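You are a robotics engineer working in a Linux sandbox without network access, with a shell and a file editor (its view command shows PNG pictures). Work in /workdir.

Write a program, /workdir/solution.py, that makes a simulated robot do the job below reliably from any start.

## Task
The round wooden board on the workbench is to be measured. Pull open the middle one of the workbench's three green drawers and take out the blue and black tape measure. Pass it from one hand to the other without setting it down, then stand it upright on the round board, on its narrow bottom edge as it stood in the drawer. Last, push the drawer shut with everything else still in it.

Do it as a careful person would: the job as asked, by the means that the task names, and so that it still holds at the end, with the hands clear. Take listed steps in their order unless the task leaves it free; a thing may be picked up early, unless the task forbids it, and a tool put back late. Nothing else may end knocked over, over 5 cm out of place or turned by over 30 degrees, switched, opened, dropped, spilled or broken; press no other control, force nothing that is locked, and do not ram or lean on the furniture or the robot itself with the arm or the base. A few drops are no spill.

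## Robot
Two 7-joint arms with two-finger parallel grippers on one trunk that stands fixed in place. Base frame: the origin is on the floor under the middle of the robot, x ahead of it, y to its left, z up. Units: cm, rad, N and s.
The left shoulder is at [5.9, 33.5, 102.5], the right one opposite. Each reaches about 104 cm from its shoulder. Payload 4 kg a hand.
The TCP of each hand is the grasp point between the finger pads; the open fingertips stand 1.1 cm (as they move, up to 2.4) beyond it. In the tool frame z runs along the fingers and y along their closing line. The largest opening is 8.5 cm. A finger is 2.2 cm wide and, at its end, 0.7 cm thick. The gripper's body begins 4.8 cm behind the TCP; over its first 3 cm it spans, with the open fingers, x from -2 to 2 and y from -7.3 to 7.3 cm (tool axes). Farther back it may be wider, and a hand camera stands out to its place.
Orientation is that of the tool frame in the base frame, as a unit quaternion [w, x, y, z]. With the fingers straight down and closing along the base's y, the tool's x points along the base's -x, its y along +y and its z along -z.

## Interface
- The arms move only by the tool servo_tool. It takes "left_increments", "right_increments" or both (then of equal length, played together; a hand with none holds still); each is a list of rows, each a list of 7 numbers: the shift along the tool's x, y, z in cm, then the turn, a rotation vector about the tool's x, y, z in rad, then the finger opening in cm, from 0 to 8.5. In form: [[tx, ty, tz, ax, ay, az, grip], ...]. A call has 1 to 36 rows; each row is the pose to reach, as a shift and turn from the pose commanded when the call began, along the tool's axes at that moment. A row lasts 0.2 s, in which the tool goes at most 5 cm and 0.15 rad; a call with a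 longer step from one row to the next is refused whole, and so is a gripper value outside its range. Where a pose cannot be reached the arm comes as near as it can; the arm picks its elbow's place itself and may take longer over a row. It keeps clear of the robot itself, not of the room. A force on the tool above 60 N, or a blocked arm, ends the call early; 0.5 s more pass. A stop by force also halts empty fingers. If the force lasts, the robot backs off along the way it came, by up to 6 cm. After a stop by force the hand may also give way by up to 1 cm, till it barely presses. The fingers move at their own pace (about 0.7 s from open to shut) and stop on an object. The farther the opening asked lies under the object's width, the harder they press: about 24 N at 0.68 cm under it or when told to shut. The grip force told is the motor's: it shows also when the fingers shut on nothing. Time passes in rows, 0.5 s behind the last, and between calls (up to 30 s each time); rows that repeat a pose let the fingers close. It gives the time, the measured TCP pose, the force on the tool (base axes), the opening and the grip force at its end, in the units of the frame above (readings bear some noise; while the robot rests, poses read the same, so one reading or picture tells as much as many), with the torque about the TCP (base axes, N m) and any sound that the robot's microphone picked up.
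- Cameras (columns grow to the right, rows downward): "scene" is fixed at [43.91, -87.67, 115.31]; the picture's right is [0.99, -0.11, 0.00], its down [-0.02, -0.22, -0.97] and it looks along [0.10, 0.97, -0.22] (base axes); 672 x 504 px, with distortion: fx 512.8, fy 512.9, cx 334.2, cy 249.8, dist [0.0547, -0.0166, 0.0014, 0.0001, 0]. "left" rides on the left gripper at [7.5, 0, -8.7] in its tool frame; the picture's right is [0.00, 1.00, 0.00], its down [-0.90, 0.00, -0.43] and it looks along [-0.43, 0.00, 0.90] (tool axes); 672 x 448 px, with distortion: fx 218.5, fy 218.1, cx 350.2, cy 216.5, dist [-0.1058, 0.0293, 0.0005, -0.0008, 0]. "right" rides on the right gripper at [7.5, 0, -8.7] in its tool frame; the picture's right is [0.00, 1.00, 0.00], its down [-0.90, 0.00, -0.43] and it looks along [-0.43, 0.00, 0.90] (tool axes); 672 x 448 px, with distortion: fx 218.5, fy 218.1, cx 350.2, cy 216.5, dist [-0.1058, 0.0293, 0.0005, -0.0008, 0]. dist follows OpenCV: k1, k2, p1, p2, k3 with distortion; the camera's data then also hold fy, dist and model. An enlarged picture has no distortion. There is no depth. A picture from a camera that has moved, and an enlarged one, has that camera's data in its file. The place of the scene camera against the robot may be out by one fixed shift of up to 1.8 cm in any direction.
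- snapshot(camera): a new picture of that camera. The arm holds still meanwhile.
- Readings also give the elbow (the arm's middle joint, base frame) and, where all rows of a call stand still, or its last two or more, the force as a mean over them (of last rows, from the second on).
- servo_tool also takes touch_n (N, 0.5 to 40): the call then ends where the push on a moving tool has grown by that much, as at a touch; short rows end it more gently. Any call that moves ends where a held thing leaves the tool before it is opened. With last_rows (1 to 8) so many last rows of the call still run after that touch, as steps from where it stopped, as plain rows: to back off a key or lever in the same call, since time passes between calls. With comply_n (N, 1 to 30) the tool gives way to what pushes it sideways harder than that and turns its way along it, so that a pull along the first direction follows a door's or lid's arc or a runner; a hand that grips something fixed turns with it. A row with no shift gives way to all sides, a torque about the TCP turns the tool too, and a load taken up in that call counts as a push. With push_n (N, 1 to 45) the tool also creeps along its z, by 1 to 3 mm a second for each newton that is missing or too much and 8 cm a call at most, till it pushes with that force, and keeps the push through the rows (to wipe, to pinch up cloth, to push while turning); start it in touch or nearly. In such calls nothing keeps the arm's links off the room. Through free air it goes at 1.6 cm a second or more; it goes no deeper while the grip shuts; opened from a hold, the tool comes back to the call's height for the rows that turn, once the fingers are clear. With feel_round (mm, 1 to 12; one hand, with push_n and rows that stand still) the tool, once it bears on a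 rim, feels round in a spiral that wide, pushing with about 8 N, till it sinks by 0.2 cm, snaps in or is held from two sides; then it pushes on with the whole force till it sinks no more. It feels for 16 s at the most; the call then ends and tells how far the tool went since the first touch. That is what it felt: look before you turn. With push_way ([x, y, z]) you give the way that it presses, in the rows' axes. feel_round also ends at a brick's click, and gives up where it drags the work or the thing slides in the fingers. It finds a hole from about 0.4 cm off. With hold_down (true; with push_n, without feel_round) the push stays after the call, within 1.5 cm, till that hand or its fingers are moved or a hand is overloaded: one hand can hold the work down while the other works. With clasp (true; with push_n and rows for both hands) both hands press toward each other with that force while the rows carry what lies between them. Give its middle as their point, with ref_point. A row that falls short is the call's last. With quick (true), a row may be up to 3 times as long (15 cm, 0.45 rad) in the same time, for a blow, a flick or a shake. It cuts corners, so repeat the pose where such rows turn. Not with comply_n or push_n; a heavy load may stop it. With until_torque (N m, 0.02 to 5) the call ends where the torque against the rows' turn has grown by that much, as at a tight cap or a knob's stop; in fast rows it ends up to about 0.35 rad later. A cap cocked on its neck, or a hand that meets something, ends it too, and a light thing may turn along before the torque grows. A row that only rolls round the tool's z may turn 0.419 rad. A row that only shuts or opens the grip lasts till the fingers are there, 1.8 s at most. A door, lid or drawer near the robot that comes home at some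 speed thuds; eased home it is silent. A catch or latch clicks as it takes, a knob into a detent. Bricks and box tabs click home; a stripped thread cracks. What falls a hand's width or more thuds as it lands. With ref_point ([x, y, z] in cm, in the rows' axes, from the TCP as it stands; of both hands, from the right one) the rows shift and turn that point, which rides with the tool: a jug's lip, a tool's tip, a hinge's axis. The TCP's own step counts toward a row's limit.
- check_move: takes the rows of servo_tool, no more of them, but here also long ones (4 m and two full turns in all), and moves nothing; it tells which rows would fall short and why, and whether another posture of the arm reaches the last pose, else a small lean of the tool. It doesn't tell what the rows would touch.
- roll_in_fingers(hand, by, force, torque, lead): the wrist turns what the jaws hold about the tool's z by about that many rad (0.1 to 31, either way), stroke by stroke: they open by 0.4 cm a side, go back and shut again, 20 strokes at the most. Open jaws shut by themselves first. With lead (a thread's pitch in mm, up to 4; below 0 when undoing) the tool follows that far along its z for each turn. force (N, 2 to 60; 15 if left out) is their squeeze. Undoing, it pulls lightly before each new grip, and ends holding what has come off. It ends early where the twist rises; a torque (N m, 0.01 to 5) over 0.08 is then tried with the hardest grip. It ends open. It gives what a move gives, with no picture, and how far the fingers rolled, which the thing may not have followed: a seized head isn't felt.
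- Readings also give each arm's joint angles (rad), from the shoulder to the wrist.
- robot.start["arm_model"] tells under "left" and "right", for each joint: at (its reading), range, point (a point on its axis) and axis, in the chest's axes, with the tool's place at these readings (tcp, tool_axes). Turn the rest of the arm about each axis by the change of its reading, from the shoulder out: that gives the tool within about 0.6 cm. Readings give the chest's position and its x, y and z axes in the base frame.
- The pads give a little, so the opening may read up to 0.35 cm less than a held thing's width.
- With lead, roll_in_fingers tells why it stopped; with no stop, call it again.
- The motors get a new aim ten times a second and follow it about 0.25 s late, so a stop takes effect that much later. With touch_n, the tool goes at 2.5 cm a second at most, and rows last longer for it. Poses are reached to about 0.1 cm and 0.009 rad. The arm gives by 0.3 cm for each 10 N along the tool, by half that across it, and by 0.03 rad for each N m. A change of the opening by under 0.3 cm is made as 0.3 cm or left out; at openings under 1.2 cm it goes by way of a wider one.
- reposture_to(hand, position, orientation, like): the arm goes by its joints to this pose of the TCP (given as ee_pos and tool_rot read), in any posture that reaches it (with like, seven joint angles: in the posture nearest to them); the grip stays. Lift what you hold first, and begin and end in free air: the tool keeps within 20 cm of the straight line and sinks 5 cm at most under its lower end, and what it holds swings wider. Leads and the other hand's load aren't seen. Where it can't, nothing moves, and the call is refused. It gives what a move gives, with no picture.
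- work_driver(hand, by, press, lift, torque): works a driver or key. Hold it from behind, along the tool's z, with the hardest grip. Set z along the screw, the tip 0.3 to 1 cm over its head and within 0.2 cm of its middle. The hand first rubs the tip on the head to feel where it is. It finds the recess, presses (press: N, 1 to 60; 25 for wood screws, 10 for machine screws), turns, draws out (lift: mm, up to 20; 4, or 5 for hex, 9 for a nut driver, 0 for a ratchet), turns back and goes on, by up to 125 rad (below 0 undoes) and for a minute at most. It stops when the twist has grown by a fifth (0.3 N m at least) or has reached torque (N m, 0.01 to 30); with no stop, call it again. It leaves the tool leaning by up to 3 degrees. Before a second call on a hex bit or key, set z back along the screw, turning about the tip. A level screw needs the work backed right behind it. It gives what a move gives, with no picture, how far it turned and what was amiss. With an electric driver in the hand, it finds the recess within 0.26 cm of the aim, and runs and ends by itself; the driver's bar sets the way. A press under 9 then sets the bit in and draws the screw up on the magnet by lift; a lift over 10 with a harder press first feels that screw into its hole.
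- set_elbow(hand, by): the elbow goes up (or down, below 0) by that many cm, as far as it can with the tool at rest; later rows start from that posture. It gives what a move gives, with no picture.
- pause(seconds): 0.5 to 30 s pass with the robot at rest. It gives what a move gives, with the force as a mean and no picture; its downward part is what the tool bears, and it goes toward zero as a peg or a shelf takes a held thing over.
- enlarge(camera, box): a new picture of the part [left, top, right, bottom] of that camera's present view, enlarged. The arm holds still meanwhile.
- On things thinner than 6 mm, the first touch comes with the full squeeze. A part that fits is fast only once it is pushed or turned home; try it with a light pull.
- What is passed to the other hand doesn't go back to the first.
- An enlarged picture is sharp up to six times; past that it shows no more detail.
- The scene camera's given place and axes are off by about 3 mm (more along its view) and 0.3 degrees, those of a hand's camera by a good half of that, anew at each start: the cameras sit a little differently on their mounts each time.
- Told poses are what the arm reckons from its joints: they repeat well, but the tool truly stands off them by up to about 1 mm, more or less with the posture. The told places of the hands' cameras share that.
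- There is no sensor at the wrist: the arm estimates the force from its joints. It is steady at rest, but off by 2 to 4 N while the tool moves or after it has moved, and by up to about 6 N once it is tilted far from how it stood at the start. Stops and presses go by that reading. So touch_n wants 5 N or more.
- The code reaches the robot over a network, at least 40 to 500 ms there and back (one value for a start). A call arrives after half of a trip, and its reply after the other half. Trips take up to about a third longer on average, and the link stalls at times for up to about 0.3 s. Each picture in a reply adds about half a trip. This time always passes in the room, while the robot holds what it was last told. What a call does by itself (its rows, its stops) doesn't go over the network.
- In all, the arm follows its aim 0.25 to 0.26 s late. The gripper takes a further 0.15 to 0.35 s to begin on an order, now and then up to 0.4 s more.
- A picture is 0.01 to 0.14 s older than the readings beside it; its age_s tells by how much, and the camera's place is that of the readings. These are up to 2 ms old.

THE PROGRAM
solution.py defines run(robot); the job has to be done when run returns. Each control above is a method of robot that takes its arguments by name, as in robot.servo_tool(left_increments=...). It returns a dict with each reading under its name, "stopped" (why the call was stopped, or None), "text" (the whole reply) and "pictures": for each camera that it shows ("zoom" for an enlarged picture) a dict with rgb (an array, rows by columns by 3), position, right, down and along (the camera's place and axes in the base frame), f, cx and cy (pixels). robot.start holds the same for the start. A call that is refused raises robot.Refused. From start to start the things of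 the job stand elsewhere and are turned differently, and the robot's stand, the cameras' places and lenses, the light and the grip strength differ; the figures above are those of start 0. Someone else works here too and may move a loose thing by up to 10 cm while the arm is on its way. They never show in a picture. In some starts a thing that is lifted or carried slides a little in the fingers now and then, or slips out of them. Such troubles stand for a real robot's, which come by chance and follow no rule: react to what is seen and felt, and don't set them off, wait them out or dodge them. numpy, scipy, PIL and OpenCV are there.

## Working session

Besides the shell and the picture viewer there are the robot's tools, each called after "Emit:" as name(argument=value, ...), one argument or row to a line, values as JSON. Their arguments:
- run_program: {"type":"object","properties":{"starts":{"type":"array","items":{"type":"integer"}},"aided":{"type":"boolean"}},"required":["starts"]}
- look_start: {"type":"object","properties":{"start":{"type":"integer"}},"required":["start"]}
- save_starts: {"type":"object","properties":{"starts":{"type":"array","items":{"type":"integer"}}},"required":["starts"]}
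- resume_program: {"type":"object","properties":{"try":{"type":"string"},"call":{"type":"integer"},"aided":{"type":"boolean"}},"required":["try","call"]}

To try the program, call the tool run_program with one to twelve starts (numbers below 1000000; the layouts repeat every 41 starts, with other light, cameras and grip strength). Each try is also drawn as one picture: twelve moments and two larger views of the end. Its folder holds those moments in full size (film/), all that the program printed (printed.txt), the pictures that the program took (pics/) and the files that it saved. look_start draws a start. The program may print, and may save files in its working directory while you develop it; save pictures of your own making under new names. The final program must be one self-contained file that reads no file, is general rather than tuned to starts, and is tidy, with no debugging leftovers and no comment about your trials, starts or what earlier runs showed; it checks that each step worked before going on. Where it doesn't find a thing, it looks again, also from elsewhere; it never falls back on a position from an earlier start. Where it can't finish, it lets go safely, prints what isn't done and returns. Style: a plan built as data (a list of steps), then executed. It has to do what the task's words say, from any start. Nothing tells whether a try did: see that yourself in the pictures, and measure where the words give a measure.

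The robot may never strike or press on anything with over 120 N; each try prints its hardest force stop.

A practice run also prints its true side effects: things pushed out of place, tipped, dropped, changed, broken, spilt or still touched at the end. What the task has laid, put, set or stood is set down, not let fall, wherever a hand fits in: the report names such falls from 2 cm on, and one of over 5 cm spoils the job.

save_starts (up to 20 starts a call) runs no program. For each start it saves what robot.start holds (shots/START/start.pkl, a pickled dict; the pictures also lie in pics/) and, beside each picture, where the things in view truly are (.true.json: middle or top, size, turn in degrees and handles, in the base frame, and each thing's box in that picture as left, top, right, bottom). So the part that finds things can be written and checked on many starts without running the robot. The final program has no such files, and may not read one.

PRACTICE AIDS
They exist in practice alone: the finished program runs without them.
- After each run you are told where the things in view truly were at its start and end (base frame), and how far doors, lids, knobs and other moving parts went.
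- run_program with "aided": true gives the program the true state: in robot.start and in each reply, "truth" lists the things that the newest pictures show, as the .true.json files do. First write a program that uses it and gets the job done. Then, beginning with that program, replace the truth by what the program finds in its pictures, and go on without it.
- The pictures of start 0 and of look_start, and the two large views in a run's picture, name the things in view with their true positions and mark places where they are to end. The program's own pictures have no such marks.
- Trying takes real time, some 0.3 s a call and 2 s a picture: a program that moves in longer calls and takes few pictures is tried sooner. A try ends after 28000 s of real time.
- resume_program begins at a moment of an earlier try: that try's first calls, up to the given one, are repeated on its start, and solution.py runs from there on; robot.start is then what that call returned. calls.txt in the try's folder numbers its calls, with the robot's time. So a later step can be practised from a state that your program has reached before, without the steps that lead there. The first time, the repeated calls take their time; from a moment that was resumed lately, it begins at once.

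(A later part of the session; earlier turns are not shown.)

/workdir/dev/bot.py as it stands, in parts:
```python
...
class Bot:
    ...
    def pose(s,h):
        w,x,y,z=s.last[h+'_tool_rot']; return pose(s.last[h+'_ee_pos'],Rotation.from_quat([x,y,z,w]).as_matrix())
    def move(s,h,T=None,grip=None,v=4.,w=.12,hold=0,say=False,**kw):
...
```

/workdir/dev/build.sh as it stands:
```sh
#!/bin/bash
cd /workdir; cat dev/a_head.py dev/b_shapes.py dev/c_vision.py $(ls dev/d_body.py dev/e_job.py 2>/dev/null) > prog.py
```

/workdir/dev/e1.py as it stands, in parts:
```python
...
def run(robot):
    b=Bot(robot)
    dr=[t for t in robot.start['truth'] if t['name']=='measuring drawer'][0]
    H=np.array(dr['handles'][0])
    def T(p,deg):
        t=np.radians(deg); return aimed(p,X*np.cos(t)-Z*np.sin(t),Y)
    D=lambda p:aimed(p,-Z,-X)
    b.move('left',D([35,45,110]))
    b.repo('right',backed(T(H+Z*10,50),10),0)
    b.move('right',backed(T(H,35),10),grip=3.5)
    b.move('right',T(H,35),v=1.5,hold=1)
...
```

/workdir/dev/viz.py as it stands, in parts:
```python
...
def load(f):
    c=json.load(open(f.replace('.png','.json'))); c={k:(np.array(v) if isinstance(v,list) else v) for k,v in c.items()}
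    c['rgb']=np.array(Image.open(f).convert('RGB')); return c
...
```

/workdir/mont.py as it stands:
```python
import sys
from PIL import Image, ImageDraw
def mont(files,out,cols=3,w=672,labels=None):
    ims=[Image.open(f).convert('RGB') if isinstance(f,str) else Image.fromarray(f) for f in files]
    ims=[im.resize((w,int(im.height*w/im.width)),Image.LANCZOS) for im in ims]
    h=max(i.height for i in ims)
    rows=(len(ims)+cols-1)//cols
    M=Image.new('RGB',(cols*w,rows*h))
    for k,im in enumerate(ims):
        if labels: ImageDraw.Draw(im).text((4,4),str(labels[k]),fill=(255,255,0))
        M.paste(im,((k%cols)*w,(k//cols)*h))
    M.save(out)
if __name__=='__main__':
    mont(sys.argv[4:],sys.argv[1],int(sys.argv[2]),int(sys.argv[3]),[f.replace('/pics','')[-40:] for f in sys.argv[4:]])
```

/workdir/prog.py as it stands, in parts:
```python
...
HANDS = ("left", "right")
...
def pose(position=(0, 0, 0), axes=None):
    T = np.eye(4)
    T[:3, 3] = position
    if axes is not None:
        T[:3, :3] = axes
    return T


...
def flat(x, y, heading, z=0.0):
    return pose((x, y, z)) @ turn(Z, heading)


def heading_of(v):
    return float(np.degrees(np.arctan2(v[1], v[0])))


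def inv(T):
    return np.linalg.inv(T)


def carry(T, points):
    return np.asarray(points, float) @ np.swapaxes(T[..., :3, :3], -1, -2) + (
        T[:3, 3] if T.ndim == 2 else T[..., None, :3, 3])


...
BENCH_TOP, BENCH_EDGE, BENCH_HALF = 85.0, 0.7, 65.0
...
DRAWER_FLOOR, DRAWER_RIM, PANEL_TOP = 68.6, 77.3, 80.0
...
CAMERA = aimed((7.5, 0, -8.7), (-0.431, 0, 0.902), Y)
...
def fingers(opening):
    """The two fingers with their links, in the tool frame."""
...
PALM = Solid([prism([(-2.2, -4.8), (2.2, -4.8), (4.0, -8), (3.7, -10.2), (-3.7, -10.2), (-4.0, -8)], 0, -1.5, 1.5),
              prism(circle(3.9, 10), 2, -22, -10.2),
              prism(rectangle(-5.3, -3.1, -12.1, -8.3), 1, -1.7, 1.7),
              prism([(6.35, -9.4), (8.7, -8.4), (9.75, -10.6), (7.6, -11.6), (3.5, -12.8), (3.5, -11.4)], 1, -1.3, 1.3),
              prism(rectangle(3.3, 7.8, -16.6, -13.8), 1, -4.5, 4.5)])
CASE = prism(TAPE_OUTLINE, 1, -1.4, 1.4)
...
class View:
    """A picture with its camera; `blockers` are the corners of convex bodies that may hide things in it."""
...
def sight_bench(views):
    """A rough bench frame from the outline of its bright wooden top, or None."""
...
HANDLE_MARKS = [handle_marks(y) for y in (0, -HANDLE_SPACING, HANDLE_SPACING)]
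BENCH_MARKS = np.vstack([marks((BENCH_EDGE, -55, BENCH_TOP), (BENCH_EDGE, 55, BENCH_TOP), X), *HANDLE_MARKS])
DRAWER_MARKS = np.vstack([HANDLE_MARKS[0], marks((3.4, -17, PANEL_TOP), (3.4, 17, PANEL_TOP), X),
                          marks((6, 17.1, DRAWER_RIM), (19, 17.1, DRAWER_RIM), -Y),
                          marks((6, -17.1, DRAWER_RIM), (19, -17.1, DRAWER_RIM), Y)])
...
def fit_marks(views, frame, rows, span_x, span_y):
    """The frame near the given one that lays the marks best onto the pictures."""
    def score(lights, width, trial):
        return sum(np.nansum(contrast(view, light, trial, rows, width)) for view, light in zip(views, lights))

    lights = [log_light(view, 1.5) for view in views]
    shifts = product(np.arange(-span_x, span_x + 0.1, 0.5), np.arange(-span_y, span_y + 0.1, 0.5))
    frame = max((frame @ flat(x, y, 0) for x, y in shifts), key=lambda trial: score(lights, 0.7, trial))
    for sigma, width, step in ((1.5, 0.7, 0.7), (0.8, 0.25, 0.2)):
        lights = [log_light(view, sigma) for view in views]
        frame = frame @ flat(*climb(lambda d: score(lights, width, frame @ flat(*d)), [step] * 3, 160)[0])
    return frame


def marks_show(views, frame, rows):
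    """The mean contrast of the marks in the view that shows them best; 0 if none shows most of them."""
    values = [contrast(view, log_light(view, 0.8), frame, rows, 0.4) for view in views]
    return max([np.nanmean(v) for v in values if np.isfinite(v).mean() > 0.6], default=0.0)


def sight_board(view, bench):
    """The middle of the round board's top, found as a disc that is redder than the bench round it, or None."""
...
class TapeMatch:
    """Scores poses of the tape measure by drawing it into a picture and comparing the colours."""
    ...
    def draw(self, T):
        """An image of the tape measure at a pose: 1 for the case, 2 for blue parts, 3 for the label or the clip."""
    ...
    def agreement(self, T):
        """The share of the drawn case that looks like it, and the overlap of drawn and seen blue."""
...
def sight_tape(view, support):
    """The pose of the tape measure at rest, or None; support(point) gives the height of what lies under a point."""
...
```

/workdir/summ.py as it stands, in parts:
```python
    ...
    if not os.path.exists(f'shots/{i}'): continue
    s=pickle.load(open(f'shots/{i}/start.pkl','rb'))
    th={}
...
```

View /workdir/m.png

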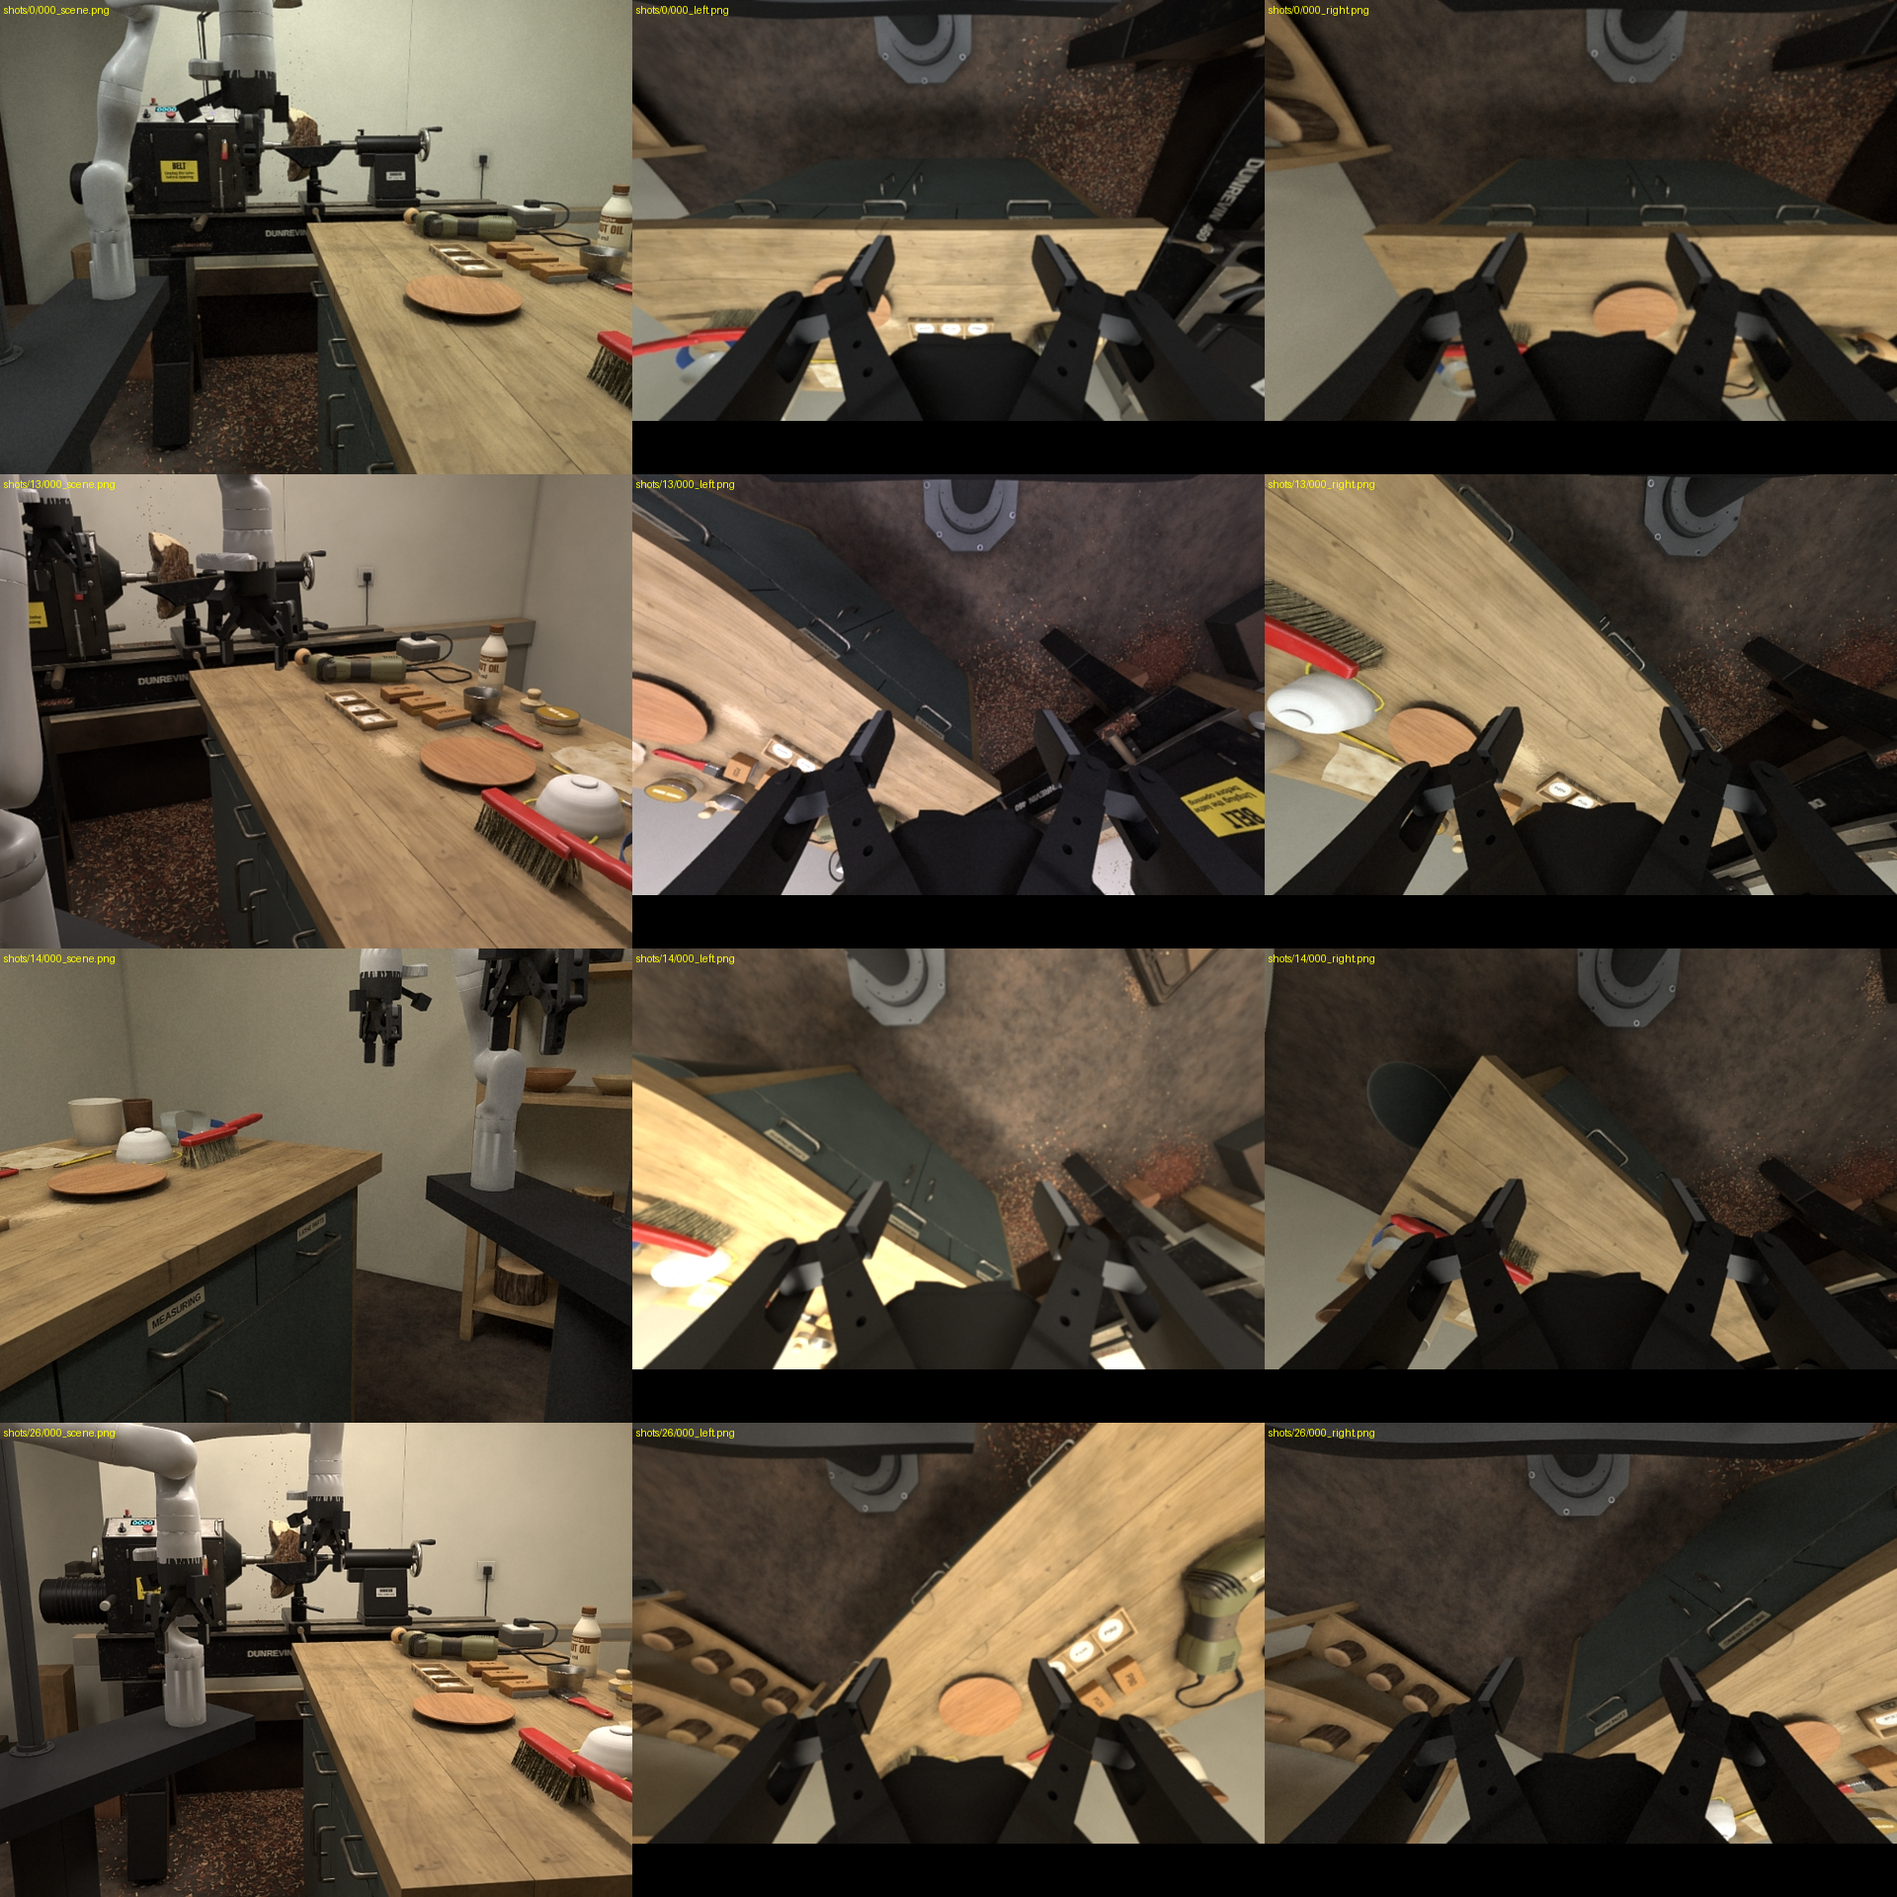

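```bash
cd /workdir; cat > t.py <<'E'
import pickle,json,os,time,sys
from prog import *
np.set_printoptions(precision=2,suppress=True,linewidth=200)
def tp(s,h):
    w,x,y,z=s[h+'_tool_rot']; return pose(s[h+'_ee_pos'],Rotation.from_quat([x,y,z,w]).as_matrix())
for i in (list(map(int,sys.argv[1:])) or range(41)):
    s=pickle.load(open(f'shots/{i}/start.pkl','rb')); t=time.time()
    bl=[carry(tp(s,h),p) for h in HANDS for p in fingers(8.5).parts+PALM.parts[:1]]
    V=[View(s['pictures'][h],bl) for h in HANDS]; S=View(s['pictures']['scene'],bl)
    B=sight_bench(V+[S])
    if B is None: print(i,None); continue
    B2=fit_marks(V,B,BENCH_MARKS,1.5,18)
    f=f'shots/{i}/pics/000_left.true.json'; tr=''
    b=sight_board(S,B2)
    if os.path.exists(f):
        th=sum([json.load(open(f.replace('left',c)))['things'] for c in ('left','right','scene')],[])
        d=[t for t in th if t['name']=='measuring drawer'][0]; T=flat(*d['handles'][0][:2],heading_of(-np.array(d['axis'])))
        tr=[np.r_[(inv(T)@x)[:2,3],heading_of((inv(T)@x)[:3,0])] for x in (B,B2)]
        if b is not None: b=b-[t for t in th if 'board' in t['name']][0]['centre']
    else: tr=np.r_[B2[:2,3],heading_of(B2[:3,0])].round(1)
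    print(i,*tr,np.array([marks_show(V,B2,m) for m in HANDLE_MARKS]),None if b is None else b[:2].round(1),round(time.time()-t,1))
E
bash dev/build.sh; python3 t.py
```

```text
0 [-0.48 -0.01  0.5 ] [-0.07  0.02 -0.11] [0.47 0.27 0.55] [-0.8 -2. ] 0.7
1 56.3 2.8 0.1 [0.53 0.34 0.51] [ 71.9 -10.6] 0.7
2 [-0.52 -1.06  0.5 ] [-0.03 -0.11 -0.2 ] [0.6  0.37 0.61] [-3.5 -3.7] 0.7
3 [-0.48 -0.06  0.5 ] [-0.07  0.08 -0.11] [0.49 0.34 0.52] [-0.8  4.9] 0.7
4 [-0.56 -1.01  0.5 ] [-0.27 -0.05 -0.15] [0.52 0.31 0.46] [-0.9 -1.4] 0.6
5 [-0.52 -0.97  0.5 ] [ 0.1  -0.31  0.24] [0.44 0.26 0.48] [-3.5 -3.1] 0.7
6 [-0.52  0.03  0.5 ] [-0.4   0.03  0.01] [0.51 0.22 0.51] [-0.2  0.6] 0.7
7 51.2 3.0 -0.2 [0.56 0.29 0.62] [ 90.3 -14.5] 0.7
8 [-0.52 -1.06  0.5 ] [-0.43 -0.18 -0.05] [0.61 0.37 0.58] [-0.   0.1] 0.7
9 [-1.48  0.02  0.5 ] [-0.21 -0.15 -0.15] [0.51 0.29 0.5 ] [-4.2 -2.2] 0.7
10 [-0.6  -1.01  0.5 ] [-0.04 -0.24 -0.08] [0.52 0.31 0.54] [-0.7 -1.5] 0.7
11 51.2 12.9 0.0 [0.55 0.35 0.56] [83.6 -2.9] 0.7
12 [-0.52 -0.97  0.5 ] [ 0.15 -0.28  0.01] [0.49 0.33 0.6 ] [-0.5 -3.1] 0.7
13 [-0.56 -1.96  0.5 ] [ 0.23  0.09 -0.06] [0.37 0.38 0.43] [-1.8 -0.2] 0.7
14 [-2.83 -0.89  2.  ] [-0.14 -0.39 -0.21] [0.33 0.56 0.  ] [-0.7  4.3] 0.7
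15 [-0.44 -0.06  0.5 ] [-0.07  0.01 -0.06] [0.52 0.45 0.57] [-3.5 -6.3] 0.7
16 51.1 13.1 -0.1 [0.52 0.4  0.59] [91.9  1.2] 0.7
17 [-0.56 -0.93  0.5 ] [-0.35 -0.56 -0.02] [0.39 0.33 0.55] [-0.8  2.2] 0.7
18 [-0.48 -0.06  0.5 ] [ 0.1  -0.14 -0.  ] [0.54 0.37 0.55] [-0.5 -0.4] 0.7
19 [-1.61  0.02  0.5 ] [-0.3   0.15  0.15] [0.48 0.32 0.55] [-1.4  0.9] 0.7
20 [-0.52 -1.01  0.5 ] [-0.14  0.42 -0.28] [0.49 0.16 0.53] [-0.7 -2.1] 0.7
21 [-0.52 -0.06  0.5 ] [-0.06  0.04 -0.18] [0.52 0.28 0.57] [-1.   1.3] 0.6
22 56.1 7.8 0.2 [0.58 0.39 0.53] [82.2 -3.5] 0.7
23 [-0.61 -0.01  0.5 ] [-0.01  0.12  0.03] [0.51 0.26 0.41] [-1.4 -0.9] 0.7
24 [-0.57 -0.01  0.5 ] [-0.19 -0.05 -0.16] [0.46 0.35 0.48] [-1.5 -2.3] 0.7
25 [-0.57 -0.01  0.5 ] [ 0.01 -0.19 -0.07] [0.5  0.3  0.46] [-0.   1.8] 0.8
26 44.7 34.6 44.8 [0.34 0.26 0.41] [71.7 45.9] 0.7
27 [-0.6  -1.06  0.5 ] [ 0.02  0.1  -0.13] [0.57 0.34 0.65] None 0.7
28 [-1.48 -0.07  0.5 ] [-0.13 -0.32 -0.07] [0.6  0.44 0.63] [-3.2 -2.3] 0.7
29 [-0.61 -0.06  0.5 ] [-0.3   0.13  0.  ] [0.55 0.37 0.44] [-1.3  2.2] 0.7
30 [-1.57 -0.02  0.5 ] [-0.3  -0.18 -0.05] [0.52 0.32 0.51] [-3.9 -3.3] 0.7
31 [-0.52 -0.06  0.5 ] [-0.07 -0.01 -0.09] [0.57 0.41 0.55] [-3.3 -2.1] 0.7
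32 [-0.6  -1.06  0.5 ] [-0.18 -0.21  0.  ] [0.58 0.43 0.57] [-0.1  1.3] 0.7
33 [-0.61 -0.01  0.5 ] [-0.24  0.07  0.04] [0.53 0.43 0.55] [-1.1 -0.9] 0.6
34 [-0.52 -0.06  0.5 ] [-0.04 -0.17 -0.02] [0.6  0.37 0.59] [-1.4  2. ] 0.7
35 51.1 13.0 -0.1 [0.48 0.32 0.53] [85.8 -2.5] 0.7
36 [-0.62 -0.39 -1.  ] [ 0.23  0.02 -0.1 ] [0.46 0.38 0.61] [-2.6 -3.2] 0.7
37 [-0.47 -1.06  0.5 ] [-0.25 -0.11 -0.25] [0.52 0.31 0.47] [-1.7 -2.2] 0.7
38 [-0.57 -0.06  0.5 ] [-0.16  0.05 -0.15] [0.55 0.43 0.58] [-3.4 -3.9] 0.6
39 51.1 13.2 -0.1 [0.55 0.42 0.54] [79.8  1.7] 0.6
40 [-0.57 -0.06  0.5 ] [-0.26  0.08 -0.25] [0.56 0.37 0.57] [-4.3  3.9] 0.7
```

```bash
cd /workdir; for s in 2 4 5 8 17; do echo == $s; ls runs/006_start$s/pics; tail -5 runs/006_start$s/printed.txt | cut -c1-600; done; ls runs/006_start2; cat runs/006_start2/calls.txt | cut -c1-200; cat runs/009_start9/printed.txt | cut -c1-400; ls runs/009_start9/pics
```

```text
== 2
000_left.json
000_left.png
000_right.json
000_right.png
000_scene.json
000_scene.png
016_right.json
016_right.png
REL tape measure 12.7 9.1 -2.0 [7.2, 3.2, 6.7] 1
REL folding rule 20.2 -3.0 90.0 [23.5, 1.7, 3.4] 0
REL pencil 11.2 -5.0 95.0 [17.2, 0.8, 0.8] 0
== 4
000_left.json
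000_left.png
000_right.json
000_right.png
000_scene.json
000_scene.png
016_right.json
016_right.png
REL tape measure 10.4 12.5 -155.0 [7.2, 3.2, 6.7] 1
REL folding rule 20.2 -3.0 90.0 [23.5, 1.7, 3.4] 0
REL pencil 11.2 -5.0 95.0 [17.2, 0.8, 0.8] 0
== 5
000_left.json
000_left.png
000_right.json
000_right.png
000_scene.json
000_scene.png
016_right.json
016_right.png
REL tape measure 11.6 12.2 160.0 [7.2, 3.2, 6.7] 1
REL folding rule 20.2 -3.0 90.0 [23.5, 1.7, 3.4] 0
REL pencil 11.2 -5.0 95.0 [17.2, 0.8, 0.8] 0
== 8
000_left.json
000_left.png
000_right.json
000_right.png
000_scene.json
000_scene.png
016_right.json
016_right.png
REL tape measure 16.5 4.9 91.0 [7.2, 3.2, 6.7] 1
REL folding rule 20.2 -3.0 90.0 [23.5, 1.7, 3.4] 0
REL pencil 11.2 -5.0 95.0 [17.2, 0.8, 0.8] 0
== 17
000_left.json
000_left.png
000_right.json
000_right.png
000_scene.json
000_scene.png
016_right.json
016_right.png
REL tape measure 13.5 11.9 138.0 [7.2, 3.2, 6.7] 1
REL folding rule 20.2 -3.0 90.0 [23.5, 1.7, 3.4] 0
REL pencil 11.2 -5.0 95.0 [17.2, 0.8, 0.8] 0
calls.txt
film
film.png
log.pkl
pics
printed.txt
solution.py
1 3.7 s servo_tool
2 7.4 s servo_tool
3 10.8 s servo_tool
4 13.3 s servo_tool
5 15.3 s servo_tool
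6 17.8 s servo_tool
7 21.7 s servo_tool
8 24.7 s servo_tool
9 26.2 s servo_tool
10 28.4 s servo_tool
11 32.1 s servo_tool
12 32.5 s snapshot
swing [ 0.29  0.11  0.09  0.16 -0.15 -0.47 -1.73] [-0. -0. -0.  0. -0. -0.  0.] 5.8
swing [ 0.29  0.11  0.09  0.16 -0.15 -0.47 -1.73] [-0.    0.01 -0.01  0.    0.03 -0.   -0.04] 5.8
swing [ 0.29  0.11  0.09  0.16 -0.15 -0.47 -1.73] [-0.    0.   -0.01  0.    0.05 -0.01 -0.06] 5.7
[20, [{"name": "tape measure", "centre": [50.0, -8.1, 97.3], "size": [7.2, 3.2, 6.7], "yaw": -160.0, "tilt": 0, "foot_top_z": [93.9, 100.6]}], [[-0.9401, -0.3408, 0.0039, 50.07], [-0.3408, 0.9402, 0.0007, -7.99], [-0.0039, -0.0007, -1.0, 99.98], [0.0, 0.0, 0.0, 1.0]]]
[55, [{"name": "tape measure", "centre": [49.9, -8.0, 97.3], "size": [7.2, 3.2, 6.7], "yaw": -125.0, "tilt": 0, "foot_top_z": [93.9, 100.7]}], [[-0.5769, -0.8168, -0.0018, 49.99], [-0.8168, 0.5769, -0.0009, -7.91], [0.0018, 0.0009, -1.0, 100.05], [0.0, 0.0, 0.0, 1.0]]]
MISS 0.21 0.231 None ['t: 130.4', 'right hand out of reach, approached as far as the arm can: row 5 (row 5: joint 6, 7 at its end (1 is at the shoulder); short by 0.2 cm and 0.122 rad)', "right joints allow a turn about the tool's z of: [6.283, 0.0]"]
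[90, [{"name": "tape measure", "centre": [49.8, -8.1, 97.2], "size": [7.2, 3.2, 6.7], "yaw": -103.0, "tilt": 1, "foot_top_z": [93.8, 100.6]}], [[-0.2289, -0.9734, 0.0056, 49.8], [-0.9734, 0.2289, -0.0007, -8.02], [-0.0007, -0.0056, -1.0, 99.95], [0.0, 0.0, 0.0, 1.0]]]
MISS 0.28 0.57 None ['t: 131.6', 'right hand out of reach, approached as far as the arm can: row 1 (row 1: joint 6, 7 at its end (1 is at the shoulder); short by 0.1 cm and 0.105 rad)', "right joints allow a turn about the tool's z of: [6.283, 0.0]"]
[110, [{"name": "tape measure", "centre": [49.7, -8.1, 97.1], "size": [7.2, 3.2, 6.7], "yaw": -102.0, "tilt": 1, "foot_top_z": [93.8, 100.5]}], [[-0.2192, -0.9757, 0.0056, 49.74], [-0.9757, 0.2192, -0.0006, -8.01], [-0.0006, -0.0056, -1.0, 99.91], [0.0, 0.0, 0.0, 1.0]]]
MISS 0.44 1.355 None ['t: 132.8', 'right hand out of reach, approached as far as the arm can: row 1 (row 1: joint 6, 7 at its end (1 is at the shoulder); short by 0.1 cm and 0.105 rad)', "right joints allow a turn about the tool's z of: [6.283, 0.0]"]
[155, [{"name": "tape measure", "centre": [49.6, -8.1, 97.2], "size": [7.2, 3.2, 6.7], "yaw": -102.0, "tilt": 1, "foot_top_z": [93.8, 100.5]}], [[-0.2192, -0.9757, 0.0056, 49.57], [-0.9757, 0.2192, -0.0006, -8.01], [-0.0006, -0.0056, -1.0, 99.91], [0.0, 0.0, 0.0, 1.0]]]
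MISS 0.48 2.132 None ['t: 134.0', 'right hand out of reach, approached as far as the arm can: row 1 (row 1: joint 6, 7 at its end (1 is at the shoulder); short by 0.1 cm and 0.122 rad)', "right joints allow a turn about the tool's z of: [6.283, 0.0]"]
[200, [{"name": "tape measure", "centre": [49.6, -8.1, 97.1], "size": [7.2, 3.2, 6.7], "yaw": -102.0, "tilt": 1, "foot_top_z": [93.7, 100.5]}], [[-0.2109, -0.9775, 0.009, 49.54], [-0.9775, 0.211, 0.0047, -8.03], [-0.0065, -0.0078, -0.9999, 99.87], [0.0, 0.0, 0.0, 1.0]]]
064_right.json
064_right.png
072_zoom.json
072_zoom.png
074_zoom.json
074_zoom.png
077_zoom.json
077_zoom.png
079_zoom.json
079_zoom.png
081_zoom.json
081_zoom.png
083_zoom.json
083_zoom.png
```

```bash
cd /workdir; cat > t2.py <<'E'
import pickle,json,os,time,sys,glob
sys.path.insert(0,'dev')
from prog import *
import viz
np.set_printoptions(precision=2,suppress=True,linewidth=200)
ims=[]
for i in (2,4,5,6,8,9,10,12,17,18):
    f=sorted(glob.glob(f'runs/006_start{i}/pics/*_right.png'))[-1]; c=viz.load(f); t=time.time()
    cam=pose(c['position'],np.array([c['right'],c['down'],c['along']]).T); tool=cam@inv(CAMERA)
    bl=[carry(tool,p) for p in fingers(8.5).parts+PALM.parts[:1]]
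    V=View(c,bl)
    th=sum([json.load(open(f'shots/{i}/pics/000_{k}.true.json'))['things'] for k in ('left','right','scene')],[])
    d=[t for t in th if t['name']=='measuring drawer'][0]; B=flat(*d['handles'][0][:2],heading_of(-np.array(d['axis'])))
    D=B@flat(-21.85,0,0)
    D2=fit_marks([V],D@flat(.4,-.4,0),DRAWER_MARKS,1.5,1)
    def support(p):
        return DRAWER_FLOOR if carry(inv(B),p)[0]<0 else BENCH_TOP
    T=sight_tape(V,support)
    tr=np.array([l.split()[3:6] for l in open(f'runs/006_start{i}/printed.txt') if l.startswith('REL tape')][0],float)
    e=inv(D)@D2
    print(i,'drawer',e[:2,3],round(heading_of(e[:3,0]),2),round(marks_show([V],D2,DRAWER_MARKS),2),end=' ')
    im=viz.draw(c,[(carry(D2,r[0]-.1*r[1]),carry(D2,r[0]+.1*r[1])) for r in DRAWER_MARKS],s=2)
    if T is None: print(None)
    else:
        e=inv(D)@T; print('tape',e[:2,3]-tr[:2],round((heading_of(e[:3,0])-tr[2]+180)%360-180,1),e[2,2].round(1),np.array(TapeMatch(V,T[:3,3]).agreement(T)),round(time.time()-t,1))
        P=carry(T,CASE); n=len(P)//2
        im=viz.draw(c,[(P[k+o],P[(k+1)%n+o]) for o in (0,n) for k in range(n)],col=(0,255,0),im=im)
    cv2.imwrite(f'/tmp/v{i}.png',im[:800,250:1150,::-1]); ims.append(f'/tmp/v{i}.png')
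os.system('python3 mont.py m.png 4 500 '+' '.join(ims))
E
python3 t2.py
```

```text
2 drawer [-0.03 -0.11] -0.26 0.72 tape [-0.18 -0.38] 1.9 1.0 [0.85 0.5 ] 0.8
4 drawer [-0.52 -0.17] -0.02 0.71 tape [-0.61 -0.13] 1.4 1.0 [0.92 0.6 ] 0.7
5 drawer [-0.3  -0.03] -0.02 0.72 tape [-0.3  -0.05] 1.1 1.0 [0.87 0.56] 0.8
6 drawer [-0.35  0.  ] -0.14 0.7 tape [-0.49 -0.15] 2.5 1.0 [0.88 0.58] 0.7
8 drawer [-0.38 -0.19] -0.11 0.69 tape [-0.56 -0.21] -0.1 1.0 [0.8  0.49] 0.7
9 drawer [0.31 0.14] 0.39 0.54 tape [ 0.04 -0.29] 2.1 1.0 [0.8 0.6] 0.8
10 drawer [0.1 0. ] -0.15 0.72 tape [-0.15 -0.09] 1.0 1.0 [0.81 0.62] 0.8
12 drawer [ 0.11 -0.23] -0.27 0.72 tape [ 0.03 -0.29] 0.4 1.0 [0.81 0.62] 0.8
17 drawer [0.03 0.07] 0.44 0.55 tape [-0.17 -0.28] 2.0 1.0 [0.83 0.55] 0.7
18 drawer [0.09 0.02] -0.08 0.73 tape [-0.3  0.1] 6.3 1.0 [0.88 0.69] 0.8
```

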